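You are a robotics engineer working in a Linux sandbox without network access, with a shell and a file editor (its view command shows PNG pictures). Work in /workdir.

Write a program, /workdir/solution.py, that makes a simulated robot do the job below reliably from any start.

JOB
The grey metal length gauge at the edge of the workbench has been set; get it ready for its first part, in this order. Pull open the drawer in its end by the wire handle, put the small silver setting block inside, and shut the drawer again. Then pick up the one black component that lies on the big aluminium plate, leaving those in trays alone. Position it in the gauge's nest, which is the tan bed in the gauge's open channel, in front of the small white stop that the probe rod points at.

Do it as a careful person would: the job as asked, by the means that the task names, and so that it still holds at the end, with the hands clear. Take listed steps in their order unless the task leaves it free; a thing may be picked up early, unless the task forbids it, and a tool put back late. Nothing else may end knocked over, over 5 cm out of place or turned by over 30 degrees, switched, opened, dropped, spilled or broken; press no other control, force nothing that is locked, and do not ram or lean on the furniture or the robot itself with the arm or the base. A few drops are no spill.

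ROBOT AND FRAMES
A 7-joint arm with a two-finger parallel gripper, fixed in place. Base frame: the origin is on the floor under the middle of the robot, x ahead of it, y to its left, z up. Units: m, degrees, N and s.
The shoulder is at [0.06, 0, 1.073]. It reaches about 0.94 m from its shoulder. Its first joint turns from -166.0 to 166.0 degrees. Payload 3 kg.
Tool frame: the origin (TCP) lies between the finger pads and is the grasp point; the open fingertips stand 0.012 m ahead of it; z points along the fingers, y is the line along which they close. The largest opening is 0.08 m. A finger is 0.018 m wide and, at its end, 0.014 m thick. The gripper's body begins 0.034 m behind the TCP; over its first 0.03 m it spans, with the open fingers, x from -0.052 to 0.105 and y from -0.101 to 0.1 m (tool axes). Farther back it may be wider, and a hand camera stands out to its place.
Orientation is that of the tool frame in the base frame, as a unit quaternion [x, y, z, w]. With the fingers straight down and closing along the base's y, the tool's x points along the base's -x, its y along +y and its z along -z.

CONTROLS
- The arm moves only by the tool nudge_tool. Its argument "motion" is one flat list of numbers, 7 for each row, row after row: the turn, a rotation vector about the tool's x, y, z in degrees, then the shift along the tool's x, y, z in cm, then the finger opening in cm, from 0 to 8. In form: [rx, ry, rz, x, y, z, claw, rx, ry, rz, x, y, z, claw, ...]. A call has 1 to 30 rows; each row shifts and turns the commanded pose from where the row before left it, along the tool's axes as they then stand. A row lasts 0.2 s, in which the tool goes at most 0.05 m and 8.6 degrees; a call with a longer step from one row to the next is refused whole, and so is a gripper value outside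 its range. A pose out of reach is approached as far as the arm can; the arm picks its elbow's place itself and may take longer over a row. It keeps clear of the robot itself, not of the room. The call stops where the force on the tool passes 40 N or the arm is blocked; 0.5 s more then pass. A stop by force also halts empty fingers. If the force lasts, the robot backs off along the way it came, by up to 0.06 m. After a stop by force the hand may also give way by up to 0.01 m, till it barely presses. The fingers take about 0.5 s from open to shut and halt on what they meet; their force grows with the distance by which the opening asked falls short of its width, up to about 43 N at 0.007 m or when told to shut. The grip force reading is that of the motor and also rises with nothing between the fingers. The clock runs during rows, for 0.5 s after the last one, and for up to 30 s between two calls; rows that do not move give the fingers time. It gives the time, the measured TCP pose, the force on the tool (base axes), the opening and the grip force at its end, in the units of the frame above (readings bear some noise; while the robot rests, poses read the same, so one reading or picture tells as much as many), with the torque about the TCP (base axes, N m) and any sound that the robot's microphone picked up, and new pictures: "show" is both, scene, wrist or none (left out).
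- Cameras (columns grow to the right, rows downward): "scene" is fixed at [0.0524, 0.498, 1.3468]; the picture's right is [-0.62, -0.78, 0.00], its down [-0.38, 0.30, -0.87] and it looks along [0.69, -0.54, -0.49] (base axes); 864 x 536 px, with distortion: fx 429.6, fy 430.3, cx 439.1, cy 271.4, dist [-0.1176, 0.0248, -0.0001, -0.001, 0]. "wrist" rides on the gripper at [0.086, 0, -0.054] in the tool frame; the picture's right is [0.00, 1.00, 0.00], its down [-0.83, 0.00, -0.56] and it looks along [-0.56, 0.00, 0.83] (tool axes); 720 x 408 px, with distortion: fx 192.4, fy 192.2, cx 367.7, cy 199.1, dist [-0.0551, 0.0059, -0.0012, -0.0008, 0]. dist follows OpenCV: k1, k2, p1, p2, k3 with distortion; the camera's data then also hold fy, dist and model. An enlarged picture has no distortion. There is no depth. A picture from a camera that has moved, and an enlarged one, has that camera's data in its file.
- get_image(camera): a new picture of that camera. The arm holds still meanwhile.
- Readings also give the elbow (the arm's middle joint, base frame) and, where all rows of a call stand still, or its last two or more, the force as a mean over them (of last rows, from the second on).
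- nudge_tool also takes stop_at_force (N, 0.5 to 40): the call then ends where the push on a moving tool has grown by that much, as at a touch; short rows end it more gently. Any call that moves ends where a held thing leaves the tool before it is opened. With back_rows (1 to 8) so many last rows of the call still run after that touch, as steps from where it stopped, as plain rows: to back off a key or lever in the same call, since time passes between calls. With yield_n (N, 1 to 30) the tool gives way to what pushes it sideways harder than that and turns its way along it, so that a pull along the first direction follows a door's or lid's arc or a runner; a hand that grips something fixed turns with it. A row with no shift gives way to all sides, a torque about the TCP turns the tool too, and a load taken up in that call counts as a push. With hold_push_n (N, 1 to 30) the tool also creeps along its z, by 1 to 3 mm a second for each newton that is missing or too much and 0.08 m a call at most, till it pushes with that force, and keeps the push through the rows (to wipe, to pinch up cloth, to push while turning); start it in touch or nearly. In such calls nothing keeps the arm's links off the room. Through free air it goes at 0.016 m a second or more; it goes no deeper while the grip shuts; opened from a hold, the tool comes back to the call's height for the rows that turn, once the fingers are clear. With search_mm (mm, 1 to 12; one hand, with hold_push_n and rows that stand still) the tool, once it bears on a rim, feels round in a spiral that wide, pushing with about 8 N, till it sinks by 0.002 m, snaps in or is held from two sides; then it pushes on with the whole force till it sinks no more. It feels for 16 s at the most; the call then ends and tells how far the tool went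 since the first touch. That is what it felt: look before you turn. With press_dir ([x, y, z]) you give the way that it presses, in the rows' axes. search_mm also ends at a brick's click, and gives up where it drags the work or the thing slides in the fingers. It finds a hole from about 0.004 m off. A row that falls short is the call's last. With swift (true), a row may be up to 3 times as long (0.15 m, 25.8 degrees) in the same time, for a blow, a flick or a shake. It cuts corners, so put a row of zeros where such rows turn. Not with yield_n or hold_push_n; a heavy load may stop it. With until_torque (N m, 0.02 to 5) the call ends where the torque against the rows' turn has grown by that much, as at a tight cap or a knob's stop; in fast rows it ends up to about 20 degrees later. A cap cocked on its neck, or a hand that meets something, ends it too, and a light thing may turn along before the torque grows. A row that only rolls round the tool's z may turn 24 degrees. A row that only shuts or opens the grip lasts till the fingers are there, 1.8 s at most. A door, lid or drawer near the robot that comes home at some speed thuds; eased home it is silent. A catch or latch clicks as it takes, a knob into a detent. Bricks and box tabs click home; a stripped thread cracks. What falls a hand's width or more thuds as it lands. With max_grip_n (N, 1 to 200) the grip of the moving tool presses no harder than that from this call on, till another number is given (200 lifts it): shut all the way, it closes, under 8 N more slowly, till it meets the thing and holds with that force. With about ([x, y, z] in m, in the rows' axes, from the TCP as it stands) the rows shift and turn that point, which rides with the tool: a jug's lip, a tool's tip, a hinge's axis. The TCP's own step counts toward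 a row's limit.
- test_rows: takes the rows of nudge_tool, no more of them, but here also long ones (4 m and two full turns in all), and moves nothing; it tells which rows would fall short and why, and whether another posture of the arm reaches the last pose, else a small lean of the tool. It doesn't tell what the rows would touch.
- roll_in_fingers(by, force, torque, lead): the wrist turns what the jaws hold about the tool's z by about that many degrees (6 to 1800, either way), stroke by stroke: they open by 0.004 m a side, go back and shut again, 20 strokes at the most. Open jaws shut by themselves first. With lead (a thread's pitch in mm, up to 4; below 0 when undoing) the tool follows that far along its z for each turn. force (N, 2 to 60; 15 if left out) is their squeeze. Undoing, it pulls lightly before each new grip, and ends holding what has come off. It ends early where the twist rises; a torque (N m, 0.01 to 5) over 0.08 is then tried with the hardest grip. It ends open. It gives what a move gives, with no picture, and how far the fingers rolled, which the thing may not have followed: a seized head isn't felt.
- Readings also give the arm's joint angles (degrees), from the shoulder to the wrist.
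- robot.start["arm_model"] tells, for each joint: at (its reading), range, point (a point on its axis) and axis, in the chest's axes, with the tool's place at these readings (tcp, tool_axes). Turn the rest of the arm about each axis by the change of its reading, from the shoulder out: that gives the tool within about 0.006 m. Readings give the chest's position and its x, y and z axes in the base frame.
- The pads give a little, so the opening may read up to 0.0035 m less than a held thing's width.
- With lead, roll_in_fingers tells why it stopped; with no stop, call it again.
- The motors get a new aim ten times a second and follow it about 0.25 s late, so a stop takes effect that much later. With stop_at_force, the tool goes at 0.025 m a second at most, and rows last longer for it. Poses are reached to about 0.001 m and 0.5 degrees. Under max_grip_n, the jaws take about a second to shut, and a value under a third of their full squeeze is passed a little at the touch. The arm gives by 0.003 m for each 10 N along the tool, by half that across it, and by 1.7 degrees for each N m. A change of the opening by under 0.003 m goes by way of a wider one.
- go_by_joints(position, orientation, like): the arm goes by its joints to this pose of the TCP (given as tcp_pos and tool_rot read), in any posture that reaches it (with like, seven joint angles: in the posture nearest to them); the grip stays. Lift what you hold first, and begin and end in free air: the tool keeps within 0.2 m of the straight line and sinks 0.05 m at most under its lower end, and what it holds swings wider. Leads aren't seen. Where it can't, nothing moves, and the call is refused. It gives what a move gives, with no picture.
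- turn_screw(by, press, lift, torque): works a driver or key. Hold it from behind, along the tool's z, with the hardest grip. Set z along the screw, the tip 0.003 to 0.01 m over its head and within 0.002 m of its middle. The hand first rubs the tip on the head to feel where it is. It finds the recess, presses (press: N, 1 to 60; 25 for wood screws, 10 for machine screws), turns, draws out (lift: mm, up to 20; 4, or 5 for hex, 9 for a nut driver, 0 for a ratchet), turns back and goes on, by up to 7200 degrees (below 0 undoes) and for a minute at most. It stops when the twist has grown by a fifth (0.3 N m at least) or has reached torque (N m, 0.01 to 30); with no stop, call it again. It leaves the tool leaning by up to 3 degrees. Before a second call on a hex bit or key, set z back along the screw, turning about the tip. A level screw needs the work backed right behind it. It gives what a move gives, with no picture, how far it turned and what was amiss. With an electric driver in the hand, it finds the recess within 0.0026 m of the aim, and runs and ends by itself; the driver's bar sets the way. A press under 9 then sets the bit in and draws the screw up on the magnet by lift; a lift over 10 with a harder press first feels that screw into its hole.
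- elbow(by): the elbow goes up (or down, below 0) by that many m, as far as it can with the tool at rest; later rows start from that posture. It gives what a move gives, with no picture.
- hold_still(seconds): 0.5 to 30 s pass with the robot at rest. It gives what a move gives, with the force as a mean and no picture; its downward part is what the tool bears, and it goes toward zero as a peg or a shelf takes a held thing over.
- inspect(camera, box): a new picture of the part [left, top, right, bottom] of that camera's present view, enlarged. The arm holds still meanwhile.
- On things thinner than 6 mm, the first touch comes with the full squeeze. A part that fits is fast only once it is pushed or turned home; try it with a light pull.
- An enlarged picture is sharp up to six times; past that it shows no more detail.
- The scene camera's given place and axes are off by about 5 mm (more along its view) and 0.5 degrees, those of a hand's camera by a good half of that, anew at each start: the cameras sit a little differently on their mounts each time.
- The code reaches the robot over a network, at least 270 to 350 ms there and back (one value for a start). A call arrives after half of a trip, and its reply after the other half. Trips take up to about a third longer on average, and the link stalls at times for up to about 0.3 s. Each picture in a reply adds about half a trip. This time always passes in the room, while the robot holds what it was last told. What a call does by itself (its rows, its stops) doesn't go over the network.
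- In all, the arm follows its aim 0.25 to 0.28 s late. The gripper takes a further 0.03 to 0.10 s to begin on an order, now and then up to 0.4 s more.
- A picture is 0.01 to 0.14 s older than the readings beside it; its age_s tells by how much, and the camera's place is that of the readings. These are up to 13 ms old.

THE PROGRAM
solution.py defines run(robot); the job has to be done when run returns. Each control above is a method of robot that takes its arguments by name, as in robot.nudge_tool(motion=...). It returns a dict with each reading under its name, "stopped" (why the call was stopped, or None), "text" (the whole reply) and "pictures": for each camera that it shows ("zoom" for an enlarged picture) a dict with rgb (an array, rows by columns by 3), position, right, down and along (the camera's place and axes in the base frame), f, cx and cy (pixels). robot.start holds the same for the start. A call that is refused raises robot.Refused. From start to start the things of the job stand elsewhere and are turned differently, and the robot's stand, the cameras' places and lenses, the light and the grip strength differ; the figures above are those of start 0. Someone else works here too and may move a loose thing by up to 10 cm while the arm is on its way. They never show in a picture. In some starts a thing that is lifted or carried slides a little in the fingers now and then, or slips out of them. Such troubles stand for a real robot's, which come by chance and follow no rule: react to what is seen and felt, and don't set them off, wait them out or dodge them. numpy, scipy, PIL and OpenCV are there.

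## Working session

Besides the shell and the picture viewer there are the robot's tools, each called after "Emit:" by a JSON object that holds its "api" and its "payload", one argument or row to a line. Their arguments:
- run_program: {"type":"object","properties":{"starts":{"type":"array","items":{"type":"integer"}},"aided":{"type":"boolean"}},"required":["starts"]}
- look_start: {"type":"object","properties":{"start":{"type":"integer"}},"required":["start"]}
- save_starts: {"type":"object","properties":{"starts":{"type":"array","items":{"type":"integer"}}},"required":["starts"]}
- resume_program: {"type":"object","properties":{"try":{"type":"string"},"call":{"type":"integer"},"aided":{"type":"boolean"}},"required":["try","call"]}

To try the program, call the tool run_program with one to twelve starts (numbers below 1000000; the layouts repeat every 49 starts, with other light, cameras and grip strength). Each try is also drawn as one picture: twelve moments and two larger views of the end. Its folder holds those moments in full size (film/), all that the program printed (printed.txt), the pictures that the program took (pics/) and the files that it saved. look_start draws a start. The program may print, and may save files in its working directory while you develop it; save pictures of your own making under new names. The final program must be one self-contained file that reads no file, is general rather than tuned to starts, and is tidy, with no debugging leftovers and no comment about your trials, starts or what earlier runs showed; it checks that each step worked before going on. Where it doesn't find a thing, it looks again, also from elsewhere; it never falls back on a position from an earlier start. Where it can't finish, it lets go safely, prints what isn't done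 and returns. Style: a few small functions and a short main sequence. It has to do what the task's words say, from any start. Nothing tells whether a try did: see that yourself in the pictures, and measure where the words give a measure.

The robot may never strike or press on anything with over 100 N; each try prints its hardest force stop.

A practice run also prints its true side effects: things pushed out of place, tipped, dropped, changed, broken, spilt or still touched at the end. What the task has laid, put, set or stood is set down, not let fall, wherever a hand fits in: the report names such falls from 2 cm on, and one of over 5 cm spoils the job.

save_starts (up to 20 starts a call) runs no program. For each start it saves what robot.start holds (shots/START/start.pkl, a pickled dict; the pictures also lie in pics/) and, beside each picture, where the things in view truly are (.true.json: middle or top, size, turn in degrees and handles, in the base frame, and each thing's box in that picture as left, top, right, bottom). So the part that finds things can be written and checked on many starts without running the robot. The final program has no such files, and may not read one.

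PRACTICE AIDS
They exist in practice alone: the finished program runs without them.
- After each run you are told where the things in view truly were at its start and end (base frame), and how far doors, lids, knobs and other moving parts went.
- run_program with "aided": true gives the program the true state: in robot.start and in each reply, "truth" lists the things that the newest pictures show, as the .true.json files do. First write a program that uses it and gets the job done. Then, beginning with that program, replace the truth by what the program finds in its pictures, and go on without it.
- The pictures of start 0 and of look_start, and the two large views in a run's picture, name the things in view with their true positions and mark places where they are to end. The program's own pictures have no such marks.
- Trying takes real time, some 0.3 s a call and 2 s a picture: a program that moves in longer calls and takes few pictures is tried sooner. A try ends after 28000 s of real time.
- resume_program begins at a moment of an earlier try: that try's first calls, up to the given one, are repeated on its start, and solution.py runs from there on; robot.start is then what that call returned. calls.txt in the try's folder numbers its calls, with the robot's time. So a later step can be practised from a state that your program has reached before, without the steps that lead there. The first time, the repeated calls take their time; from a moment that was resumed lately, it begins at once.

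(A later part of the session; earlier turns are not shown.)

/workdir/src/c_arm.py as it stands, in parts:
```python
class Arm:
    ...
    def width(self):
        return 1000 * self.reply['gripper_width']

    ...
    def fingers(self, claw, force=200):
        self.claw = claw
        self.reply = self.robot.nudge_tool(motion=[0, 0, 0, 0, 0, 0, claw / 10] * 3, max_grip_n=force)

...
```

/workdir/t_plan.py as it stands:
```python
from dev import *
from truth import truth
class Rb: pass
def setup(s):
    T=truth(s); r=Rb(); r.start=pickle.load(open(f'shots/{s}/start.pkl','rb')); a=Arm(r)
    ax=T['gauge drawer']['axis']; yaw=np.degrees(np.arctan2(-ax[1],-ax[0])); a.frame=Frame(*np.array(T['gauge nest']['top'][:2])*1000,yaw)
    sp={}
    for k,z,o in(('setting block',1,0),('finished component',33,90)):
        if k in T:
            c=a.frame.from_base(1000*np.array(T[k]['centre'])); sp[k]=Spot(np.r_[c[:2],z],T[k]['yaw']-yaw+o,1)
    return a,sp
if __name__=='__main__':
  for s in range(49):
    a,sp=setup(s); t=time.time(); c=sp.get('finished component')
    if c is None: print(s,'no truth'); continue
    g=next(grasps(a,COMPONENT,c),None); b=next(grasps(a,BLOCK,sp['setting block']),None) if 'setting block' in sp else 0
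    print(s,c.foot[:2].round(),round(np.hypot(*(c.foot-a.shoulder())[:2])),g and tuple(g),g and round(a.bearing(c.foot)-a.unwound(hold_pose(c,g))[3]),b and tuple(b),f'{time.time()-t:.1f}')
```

```bash
cd /workdir; cat src/f_steps.py src/dbg.py mk.sh sm.py
```

```text
HANDLE = np.array([-303.7, 25, -12, -65, -26.8, 46])  # from aslant, so that a finger fits behind the wire
PUSH = moved(HANDLE, [25.7, 0, 18.7])  # the wide-open hand's lower finger lies against the wire
PULL = 130


def over_cover(heading):
    return np.array([-180, 25, CLEAR, heading, 0, 0])


def find_gauge(arm):
    """Spot the gauge, confirm it from above, then survey it and the camera's mount from three sides."""
    score, frame = max((spot_gauge(pic) for pic in arm.robot.start['pictures'].values()), key=lambda s: s[0])
    for bearing in (0, 0, -45, 45, 90, -90):
        if score > .5:
            arm.frame = frame
            arm.go(raised(over_cover(-45), 230))
        else:
            arm.frame = Frame(yaw=bearing)
            arm.go([450, 0, 350, 0, 0, 0])
        above = score > .5
        score, frame = spot_gauge(arm.look().pic)
        if above and score > .68:
            arm.frame, pics = frame, []
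            arm.reply = arm.robot.elbow(by=.2)
            for heading in (90, 0, -90):
                arm.travel(over_cover(heading))
                pics.append(arm.look(COVER).pic)
            arm.frame, arm.mount, agreeing = survey(pics, frame)
            if agreeing >= 10:
                return
    raise NotDone('the gauge was not found')


def hop(arm, pose, claw):
    """Go to a pose by way of the clear height, turning nearer in if the straight way is out of reach."""
    arm.rise()
    here, there = arm.pose(), raised(pose, CLEAR)
    if not way_fits(arm, [here, there], claw, 0):
        arm.travel(arm.drawn_in(here), arm.drawn_in(there))
    arm.travel(*([there, pose] if pose[2] < CLEAR else [pose]), claw=claw)


def open_drawer(arm):
    """Grip the wire handle and pull; returns how far the drawer came out."""
    off, aside, out = np.array([-10.3, 0, 12.3]), np.array([35, 0, 35]), 0
    hop(arm, moved(HANDLE, off + aside), claw=13)
    for miss in (0, 0, 1.5, -1.5, 3, -3):
        grip = moved(HANDLE, [miss - out, 0, 0])
        arm.travel(moved(grip, off))
        arm.touch(grip, 6)
        if arm.pose()[2] - grip[2] < 4:
            arm.fingers(0)
            if arm.width() > 4:
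                held = arm.pose()
                arm.go(moved(held, [out - PULL, 0, 0]), step=12, yield_n=4)
                out += held[0] - arm.pose()[0]
            arm.fingers(13)
        arm.go(moved(arm.pose(), off))
        if out > PULL - 20:
            break
    arm.travel(moved(arm.pose(), aside), raised(HANDLE, CLEAR))
    if out <= PULL - 20:
        raise NotDone(f'the drawer came out by {out:.0f} mm only')
    return out


def shut_drawer(arm, out):
    """Ease the drawer home with one finger on its handle."""
    hop(arm, moved(PUSH, [0, 0, 45]), claw=70)
    arm.travel(*(moved(PUSH, [x - out, 0, z]) for x, z in ((10, 42), (-15, 16), (-15, 0))))
    arm.go(moved(PUSH, [-20, 0, 0]), step=10, stop_at_force=15)
    home = any(arm.touch(moved(PUSH, [8, 0, 0]), force) and arm.pose()[0] > PUSH[0] - 4 for force in (6, 10))
    arm.go(moved(arm.pose(), [-15, 0, 0]))
    if not home:
        raise NotDone('the drawer did not go home')


def search(arm, thing, lookouts):
    """Look over one area after another till the thing is seen."""
    for area, pose in lookouts:
        hop(arm, np.array(pose, float), claw=80)
        spot = locate(arm.look(area), thing, area)
        if spot:
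            return spot
    raise NotDone(f'the {thing.name} was not found')


def come_down(arm, move):
    """Lower the fingertips till they touch; tells whether that was at the height planned."""
    _, near, above, pose = way_in(move.pose)
    if np.abs(arm.unwound(near) - arm.pose()).max() > 12:
        hop(arm, near, move.claw)
    arm.travel(above, claw=move.claw)
    arm.touch(moved(pose, -5 * UP))
    return arm.pose()[2] - pose[2] < (4.5 if move.claw else 8)


def carry(arm, thing, move):
    """Grip the thing and take it along the way while it stays in the fingers; tells whether it was gripped."""
    arm.go(moved(arm.pose(), thing.gap * UP))
    arm.fingers(0, force=25)
    gripped = arm.width() > 14
    if gripped:
        arm.go(*move.way)
    return gripped


def slide(arm, move):
    down = tool(move.pose).inv().apply(-UP).tolist()
    return arm.go(raised(move.way[0], arm.pose()[2]), step=3, hold_push_n=5, press_dir=down)


def let_go(arm):
    """Lower whatever is held till it stands, release it, and withdraw."""
    if arm.claw == 0 and arm.width() > 2:
        arm.touch(moved(arm.pose(), -90 * UP))
        arm.fingers(max(arm.width(), 24) + 6)
    if arm.pose()[2] < 80:
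        for pose in way_in(arm.pose())[2:0:-1]:
            arm.go(pose)
    arm.rise()


def relocate(arm, thing, spot, plan):
    """Look closely at the thing, plan anew by that look, and move it; tells whether the hand got hold."""
    move = plan(spot)
    hop(arm, way_in(move.pose)[1], move.claw)
    area = around(spot.foot, 12)
    spot = locate(arm.look(area), thing, area)
    move = spot and plan(spot)
    held = move and come_down(arm, move) and (carry(arm, thing, move) if move.claw else slide(arm, move))
    let_go(arm)
    return held


def tray_filled(arm, tray):
    """Whether something lies on the tray's plain floor, any way up."""
    floor = (tray[0] - 42, -262, tray[1] - 53, tray[1] + 53, tray[2])
    hop(arm, np.array([tray[0] + 40, tray[1], 100, 0, 0, 0]), claw=80)
    view = arm.look(floor)
    flat = flatten(view, view.tones(2.5)[0], grid(*floor, 1))
    return cv2.morphologyEx(flat, cv2.MORPH_BLACKHAT, np.ones((15, 15))).max() > .17


def stow_block(arm, out):
    tray = np.array([-210 - out, 25, -54])
    for _ in range(6):
        spot = search(arm, BLOCK, [(COVER, over_cover(heading)) for heading in (0, 60, -60)])
        if relocate(arm, BLOCK, spot, lambda spot: plan_block(arm, spot, tray)) and tray_filled(arm, tray):
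            return
    raise NotDone('the setting block did not get into the drawer')


def nest_component(arm):
    over_nest = np.array([-20, 0, 90, 0, 15, 0])
    hop(arm, over_nest, claw=80)
    arm.frame = Frame(*arm.frame.to_base([0, bed_middle(arm.look(CHANNEL)), 0])[:2], arm.frame.yaw)
    nest = [(CHANNEL, over_nest)]
    plate = [(PLATE, [-20, -110, CLEAR, -50, 20, 0]), (PLATE, [10, -210, CLEAR, -30, 25, 0])]
    spot = search(arm, COMPONENT, plate * 2)
    for _ in range(12):
        relocate(arm, COMPONENT, spot, lambda spot: plan_component(arm, spot))
        spot = search(arm, COMPONENT, (nest + plate if arm.pose()[1] > -55 else plate + nest) * 2)
        if abs(spot.foot[0]) < 6 and abs(spot.foot[1]) + .22 * abs(askew(spot)) < 1.9:  # flat between the rails
            return
    raise NotDone('the component did not come to lie in the nest')


def run(robot):
    arm = Arm(robot)
    left = ['open the drawer', 'put the block in', 'shut the drawer', 'put the component in the nest']
    try:
        find_gauge(arm)
        out = open_drawer(arm)
        left.pop(0)
        stow_block(arm, out)
        left.pop(0)
        shut_drawer(arm, out)
        left.pop(0)
        nest_component(arm)
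    except (NotDone, robot.Refused) as trouble:
        print(f'Not done: {"; ".join(left)}. Reason: {trouble}.')
    let_go(arm)

import pickle, traceback
_run = run
class Spy:
    def __init__(s, robot):
        s._r = robot; s.start = robot.start; s.Refused = robot.Refused; s.n = 0; s.k = 0; s.arm = None; s.T = {}; s.comps = []
        s.note(robot.start)
    def note(s, r):
        t = r.get('truth')
        if t:
            for x in (t if isinstance(t, list) else t['things']):
                if x['name'] not in ('finished component', 'setting block', 'gauge nest', 'gauge drawer'): continue
                if x['name'] == 'finished component':
                    s.comps.append(x); continue
                s.T[x['name']] = x
            if 'gauge nest' in s.T and 'gauge drawer' in s.T:
                ax = s.T['gauge drawer']['axis']; F = Frame(*np.array(s.T['gauge nest']['top'][:2]) * 1000, np.degrees(np.arctan2(-ax[1], -ax[0])))
                for x in s.comps:
                    c = F.from_base(1000 * np.array(x['centre']))
                    if c[2] > 25 or (c[1] > -60 and c[0] > -290) or (c[2] > 10 and c[0] > -45): s.T[x['name']] = x
                s.comps = []
    def __getattr__(s, name):
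        f = getattr(s._r, name)
        def call(**kw):
            r = f(**kw); s.n += 1; s.note(r); a = s.arm
            if r.get('pictures'):
                s.k += 1
                pic = list(r['pictures'].values())[0]
                d = dict(pic={k: v for k, v in pic.items() if k != 'rgb'}, png=cv2.imencode('.png', pic['rgb'])[1], truth=dict(s.T), frame=(*a.frame.origin[:2], a.frame.yaw), mount=a.mount, reply={k: v for k, v in a.reply.items() if k not in ('pictures', 'truth')}, stack=[x.name for x in traceback.extract_stack()[-5:-1]])
                pickle.dump(d, open(f'p{s.k:02d}.pkl', 'wb'))
                log(f'  [{s.n}] pic {s.k}', d['stack'][-2])
            elif 'tcp_pos' in r and VERBOSE:
                p = a.frame.from_base(1000 * np.array(r['tcp_pos'])); e = (a.frame.R.inv() * Rot.from_quat(r['tool_rot']) * turn('y', 180)).as_euler('ZYX', degrees=True) * [1, -1, 1]
                log(f'  [{s.n}] {name[:5]} t{r["t"]:.0f}', p.round(1), e.round(1), 'F', np.round(r['contact_force'], 1), f'w{r["gripper_width"]*1000:.1f}/{r["finger_force"]:.0f}', np.round(r['joint angles']).astype(int), r['stopped'] or '', r.get('sound', ''))
            return r
        return call
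VERBOSE = True
def log(*a):
    with open('log.txt', 'a') as f: print(*a, file=f)
_init = Arm.__init__
def _init2(self, robot):
    _init(self, robot); robot.arm = self
Arm.__init__ = _init2
def run(robot):
    np.set_printoptions(suppress=True, linewidth=200)
    globals()["_run"](Spy(robot))
_locate = locate
def locate(view, thing, area):
    s = _locate(view, thing, area)
    log('  locate', thing.name, np.round(area), s and (s.foot.round(1), int(s.yaw), round(float(s.score), 2)))
    return s
_pc = plan_component
def plan_component(arm, spot):
    r = _pc(arm, spot); log('  plan', arm.unwound(r.pose)[3:].round(), round(r.claw), '->', np.round(r.way[-1]), 'z', round(r.way[0][2])); return r
_bo = best_outline
def best_outline(view, light, thing, area, step, yaws):
    s = _bo(view, light, thing, area, step, yaws)
    if step == 1: log(f'  coarse {s.score:.2f}', s.foot)
    return s
_go = Arm.go
def _go2(self, *a, **k):
    r = _go(self, *a, **k); pose = a[-1]
    if r: log('     miss', (self.pose() - self.unwound(np.array(pose, float)))[:3].round(1))
    return r
Arm.go = _go2
_me = cv2.morphologyEx
def _me2(a, op, k):
    r = _me(a, op, k)
    if op == cv2.MORPH_BLACKHAT and k.shape == (15, 15): log(f'  TRAY {r.max():.2f}')
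    return r
cv2.morphologyEx = _me2
_bm = bed_middle
def bed_middle(view):
    r = _bm(view); log(f'  BED {r:.2f}'); return r
#!/bin/bash
cd /workdir; cat src/a_head.py src/b_find.py src/c_arm.py src/d_see.py src/e_plan.py src/f_steps.py $@ > solution.py; python3 -c "import solution"
import sys,glob,re,numpy as np
M=[]
for n in sys.argv[1:]:
  for run in sorted(glob.glob(f'runs/{int(n):03d}_start*')):
    L=open(run+'/log.txt').read().splitlines(); o=[]
    for i,l in enumerate(L):
        if 'miss' in l: M.append([float(x) for x in re.findall(r'-?[\d.]+',l)])
        if 'TRAY' in l: o.append('T'+l.split()[1][1:])
        if 'BED' in l: o.append('bed'+l.split()[1])
        if 'coarse' in l: sc=l.split()[1]
        if l.strip().startswith('locate'):
            t=l.split(']',1)[1] if not l.strip().startswith('[') else ''; w=re.findall(r"-?\d+\.?\d*",t)
            o.append(('B' if 'block' in l else 'C')+(f'({float(w[0]):.0f},{float(w[1]):.{1 if abs(float(w[1]))<6 else 0}f},{w[3]})' if w else '-')+sc[1:])
        if 'plan' in l and 'relocate' in ''.join(L[max(i-3,0):i]): o.append('g'+','.join(re.findall(r'-?\d+',l)[:4]))
        if 'stopped' in l and 'changed by as much' not in l: o.append('!!'+re.match(r'\s*(\[\d+\])',l)[1]+l[l.index('stopped'):].replace('stopped in row','r').replace('the held thing left the tool; the commanded pose is now the measured one','SLIP'+l[l.index(' t'):l.index(']',l.index(' t'))])[:90])
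    print(run[5:],' '.join(o),open(run+'/printed.txt').read().strip())
M=np.array(M); print('miss std',M.std(0).round(2),'99%',np.percentile(abs(M),99,0).round(1))
```

```bash
cd /workdir; sed -i 's/np.ones((15, 15))).max() > .17/np.ones((15, 15))).max() > .2/' src/f_steps.py; for s in 1064 1067 1058 1059; do echo == $s; grep -E '^\s+\[(1[1-8])\]' runs/027_start$s/log.txt | cut -c1-230; done; ls runs | tail -15; cat t_mc.py
```

```text
== 1064
  [11] nudge t23 [-279.4   25.    37.2] [-64.9 -26.6  46.1] F [ 0.7 -0.5  0. ] w13.0/0 [ 97   4 -41 155  81  55 -28]  
  [12] nudge t24 [-314.7   24.7    2.1] [-65.3 -27.1  45.9] F [-0.3 -0.9 -0.2] w13.0/0 [ 97  10 -44 157  85  59 -36]  
  [13] nudge t28 [-303.6   24.1  -10.6] [-65.1 -26.6  46. ] F [-0.1 -4.6  2.9] w12.7/0 [ 97  15 -42 155  88  61 -38]  
  [14] nudge t29 [-304.    24.1  -11.1] [-65.2 -26.7  46.2] F [ 1.6 -0.1  0.7] w7.6/24 [ 96  15 -42 155  88  61 -38] stopped in row 1: the force on the tool passed its limit at 40 N (the readings are from after the stop); the comm
  [15] nudge t32 [-434.3   25.3  -11.4] [-65.3 -26.4  46.7] F [-2.4  1.3 -0.2] w7.6/23 [ 86   5 -51 169  72  58 -47]  
  [16] nudge t34 [-434.4   23.6  -11.1] [-65.7 -26.3  46.2] F [ 1.2 -0.5  0.2] w13.7/0 [ 86   4 -51 169  72  57 -46]  
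  [17] nudge t35 [-444.5   26.1    1.3] [-65.7 -26.3  46.2] F [-0.4 -0.5 -0.3] w13.6/0 [ 84  -3 -53 172  65  53 -42]  
  [18] nudge t36 [-409.7   25.9   37. ] [-65.7 -26.4  46.1] F [-0.5 -0.1  0.8] w13.6/0 [ 83 -15 -48 172  59  48 -28]  
== 1067
  [11] nudge t23 [-275.6   24.4   37.1] [-64.9 -26.8  46.3] F [0.  0.5 1.2] w12.8/0 [ 80  13 -26 142  79  59 -24]  
  [12] nudge t24 [-314.7   25.6    0.3] [-65.3 -27.   45.7] F [1.1 0.9 0.9] w12.8/0 [ 77  16 -26 146  81  60 -31]  
  [13] nudge t29 [-306.1   25.2  -12.8] [-65.2 -26.6  45.7] F [-0.2 -0.1 -0.2] w12.9/0 [ 77  19 -25 144  84  60 -33]  
  [14] nudge t30 [-305.4   25.3  -11.7] [-65.1 -26.7  46.3] F [ 0.1 -0.4 -0.2] w7.5/24 [ 76  19 -24 144  84  60 -33] stopped in row 1: the force on the tool passed its limit at 40 N (the readings are from after the stop); the comm
  [15] nudge t33 [-435.6   25.2  -11.6] [-65.  -26.8  46.4] F [-0.5  1.5  0.5] w7.5/24 [ 68  11 -31 158  72  60 -42]  
  [16] nudge t35 [-435.4   25.1  -11.3] [-65.  -26.8  46.4] F [0.3 1.  1.8] w13.8/1 [ 68  11 -31 158  72  60 -42]  
  [17] nudge t36 [-446.2   25.2    1.4] [-65.2 -26.8  46.3] F [-0.2 -0.4  0.2] w13.6/0 [ 67   7 -32 160  69  60 -40]  
  [18] nudge t37 [-411.2   24.5   37.8] [-65.1 -26.9  46.3] F [0.5 0.8 0.3] w13.6/0 [ 69   0 -30 159  66  58 -30]  
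== 1058
  [11] nudge t23 [-278.5   21.9   34.9] [-65.  -27.   46.3] F [-0.9 -0.5  0.6] w13.4/0 [-57  33 -42 120  75  80 -23]  
  [12] nudge t24 [-314.8   25.9    1.9] [-65.3 -26.6  45.7] F [ 0.2 -0.2  0.5] w13.4/0 [-58  35 -43 124  76  80 -29]  
  [13] nudge t29 [-303.6   25.5  -13.1] [-65.  -26.9  46. ] F [-0.2  0.8 -0.1] w13.2/0 [-59  38 -41 121  78  80 -29]  
  [14] nudge t30 [-303.4   25.4  -12.3] [-65.1 -27.   46.2] F [ 0.5 -1.1  3.6] w7.5/24 [-59  38 -41 121  78  80 -29]  
  [15] nudge t33 [-433.1   25.8  -12. ] [-65.5 -27.2  45.8] F [2.5 1.2 4.1] w7.5/24 [-64  33 -48 133  69  82 -40]  
  [16] nudge t35 [-432.8   25.7  -11.6] [-65.5 -27.4  45.8] F [ 0.8 -1.2  2.5] w13.7/1 [-64  33 -48 133  69  82 -40]  
  [17] nudge t36 [-444.3   25.7   -0.9] [-65.2 -27.   45.4] F [-0.2 -0.5  0. ] w13.1/0 [-63  31 -50 134  67  82 -40]  
  [18] nudge t37 [-410.5   24.7   33.2] [-65.2 -27.1  45.3] F [ 0.6  0.1 -0.1] w13.1/0 [-59  26 -51 133  65  81 -33]  
== 1059
  [11] nudge t23 [-281.    21.7   36.1] [-64.9 -26.7  46.1] F [-0.6 -0.2 -0.4] w13.0/0 [ 72  12 -64 152  83  63 -28]  
  [12] nudge t24 [-315.1   24.5    0.4] [-65.3 -26.7  46.1] F [ 0.5 -0.2 -0.3] w13.0/0 [ 68  20 -61 154  88  68 -36]  
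  [13] nudge t28 [-303.4   24.8  -12.2] [-64.8 -26.7  46. ] F [-3.3 -0.6  2.4] w12.9/0 [ 66  24 -58 152  91  71 -37]  
  [14] nudge t30 [-303.2   24.8  -11.8] [-65.1 -26.9  46.1] F [-0.5  0.1  3.7] w7.5/21 [ 66  24 -58 152  91  71 -37]  
  [15] nudge t33 [-432.    25.3  -11.9] [-65.3 -26.8  46. ] F [-0.8  1.8 -0.4] w7.5/22 [ 62  15 -70 165  76  68 -48]  
  [16] nudge t35 [-432.4   24.3  -11.4] [-64.8 -26.9  46.2] F [1.8 1.4 2.6] w14.4/1 [ 62  15 -70 165  76  68 -48]  
  [17] nudge t36 [-442.2   25.6    0.1] [-65.  -26.7  45.6] F [ 0.1 -0.1 -0.6] w13.3/0 [ 69   5 -81 168  68  60 -43]  
  [18] nudge t37 [-406.3   25.5   33.3] [-65.  -27.2  45.6] F [0.3 0.9 0.8] w13.3/0 [ 58 -15 -68 168  54  46 -25]  
026_start1054
026_start1056
026_start1057
027_start1058
027_start1059
027_start1060
027_start1061
027_start1063
027_start1064
027_start1065
027_start1066
027_start1067
027_start1068
027_start1071
027_start1072
from t_plan import *
def sim(a,c):
    out=[]
    for k in range(6):
        try: m=plan_component(a,c)
        except NotDone: return out+['NONE']
        e=m.way[-1]
        if m.claw==0: out.append('slide'); c=c._replace(foot=np.r_[(c.foot+(e-m.pose)[:3]*.9)[:2],33]); continue
        if e[1]>-60: return out+['nest']
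        q=round((m.pose[3]-c.yaw)/90); out.append('stage'); c=Spot(CORNER+np.r_[rng.uniform(-4,4,2),0],e[3]-90*q+rng.uniform(-3,3),1)
    return out+['LOOP']
rng=np.random.default_rng(int(sys.argv[1])); from collections import Counter; C=Counter()
seen=set()
for s in range(49):
    a,sp=setup(s); key=tuple((a.shoulder()[:2]/10).round())
    c=sp['finished component']; r=sim(a,c); C['true '+' '.join(r)]+=1
    if r[-1]!='nest' or len(r)>3: print('true',s,r,flush=True)
    for i in range(int(sys.argv[2])):
        while 1:
            p=c.foot+np.r_[rng.uniform(-100,100,2),0]
            if -18<p[0]<135 and -290<p[1]<-88 and np.linalg.norm(p-c.foot)<100: break
        c2=Spot(p,rng.uniform(0,180),1); r=sim(a,c2); C[' '.join(r)]+=1
        if r[-1]!='nest' or len(r)>3: print(s,p[:2].round(),round(c2.yaw),round(np.hypot(*(p-a.shoulder())[:2])),r,flush=True)
print(C)
```

```bash
cd /workdir; python3 - <<'E'
s=open('src/f_steps.py').read()
s=s.replace("            arm.fingers(0)\n            if arm.width() > 4:","            arm.fingers(0, force=18)\n            if arm.width() > 4:")
open('src/f_steps.py','w').write(s)
E
./mk.sh src/dbg.py; time python3 t_mc.py 0 0
```

```text
Counter({'true nest': 25, 'true stage nest': 21, 'true slide stage nest': 3})
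real	0m26.570s
user	0m26.680s
sys	0m0.060s
```

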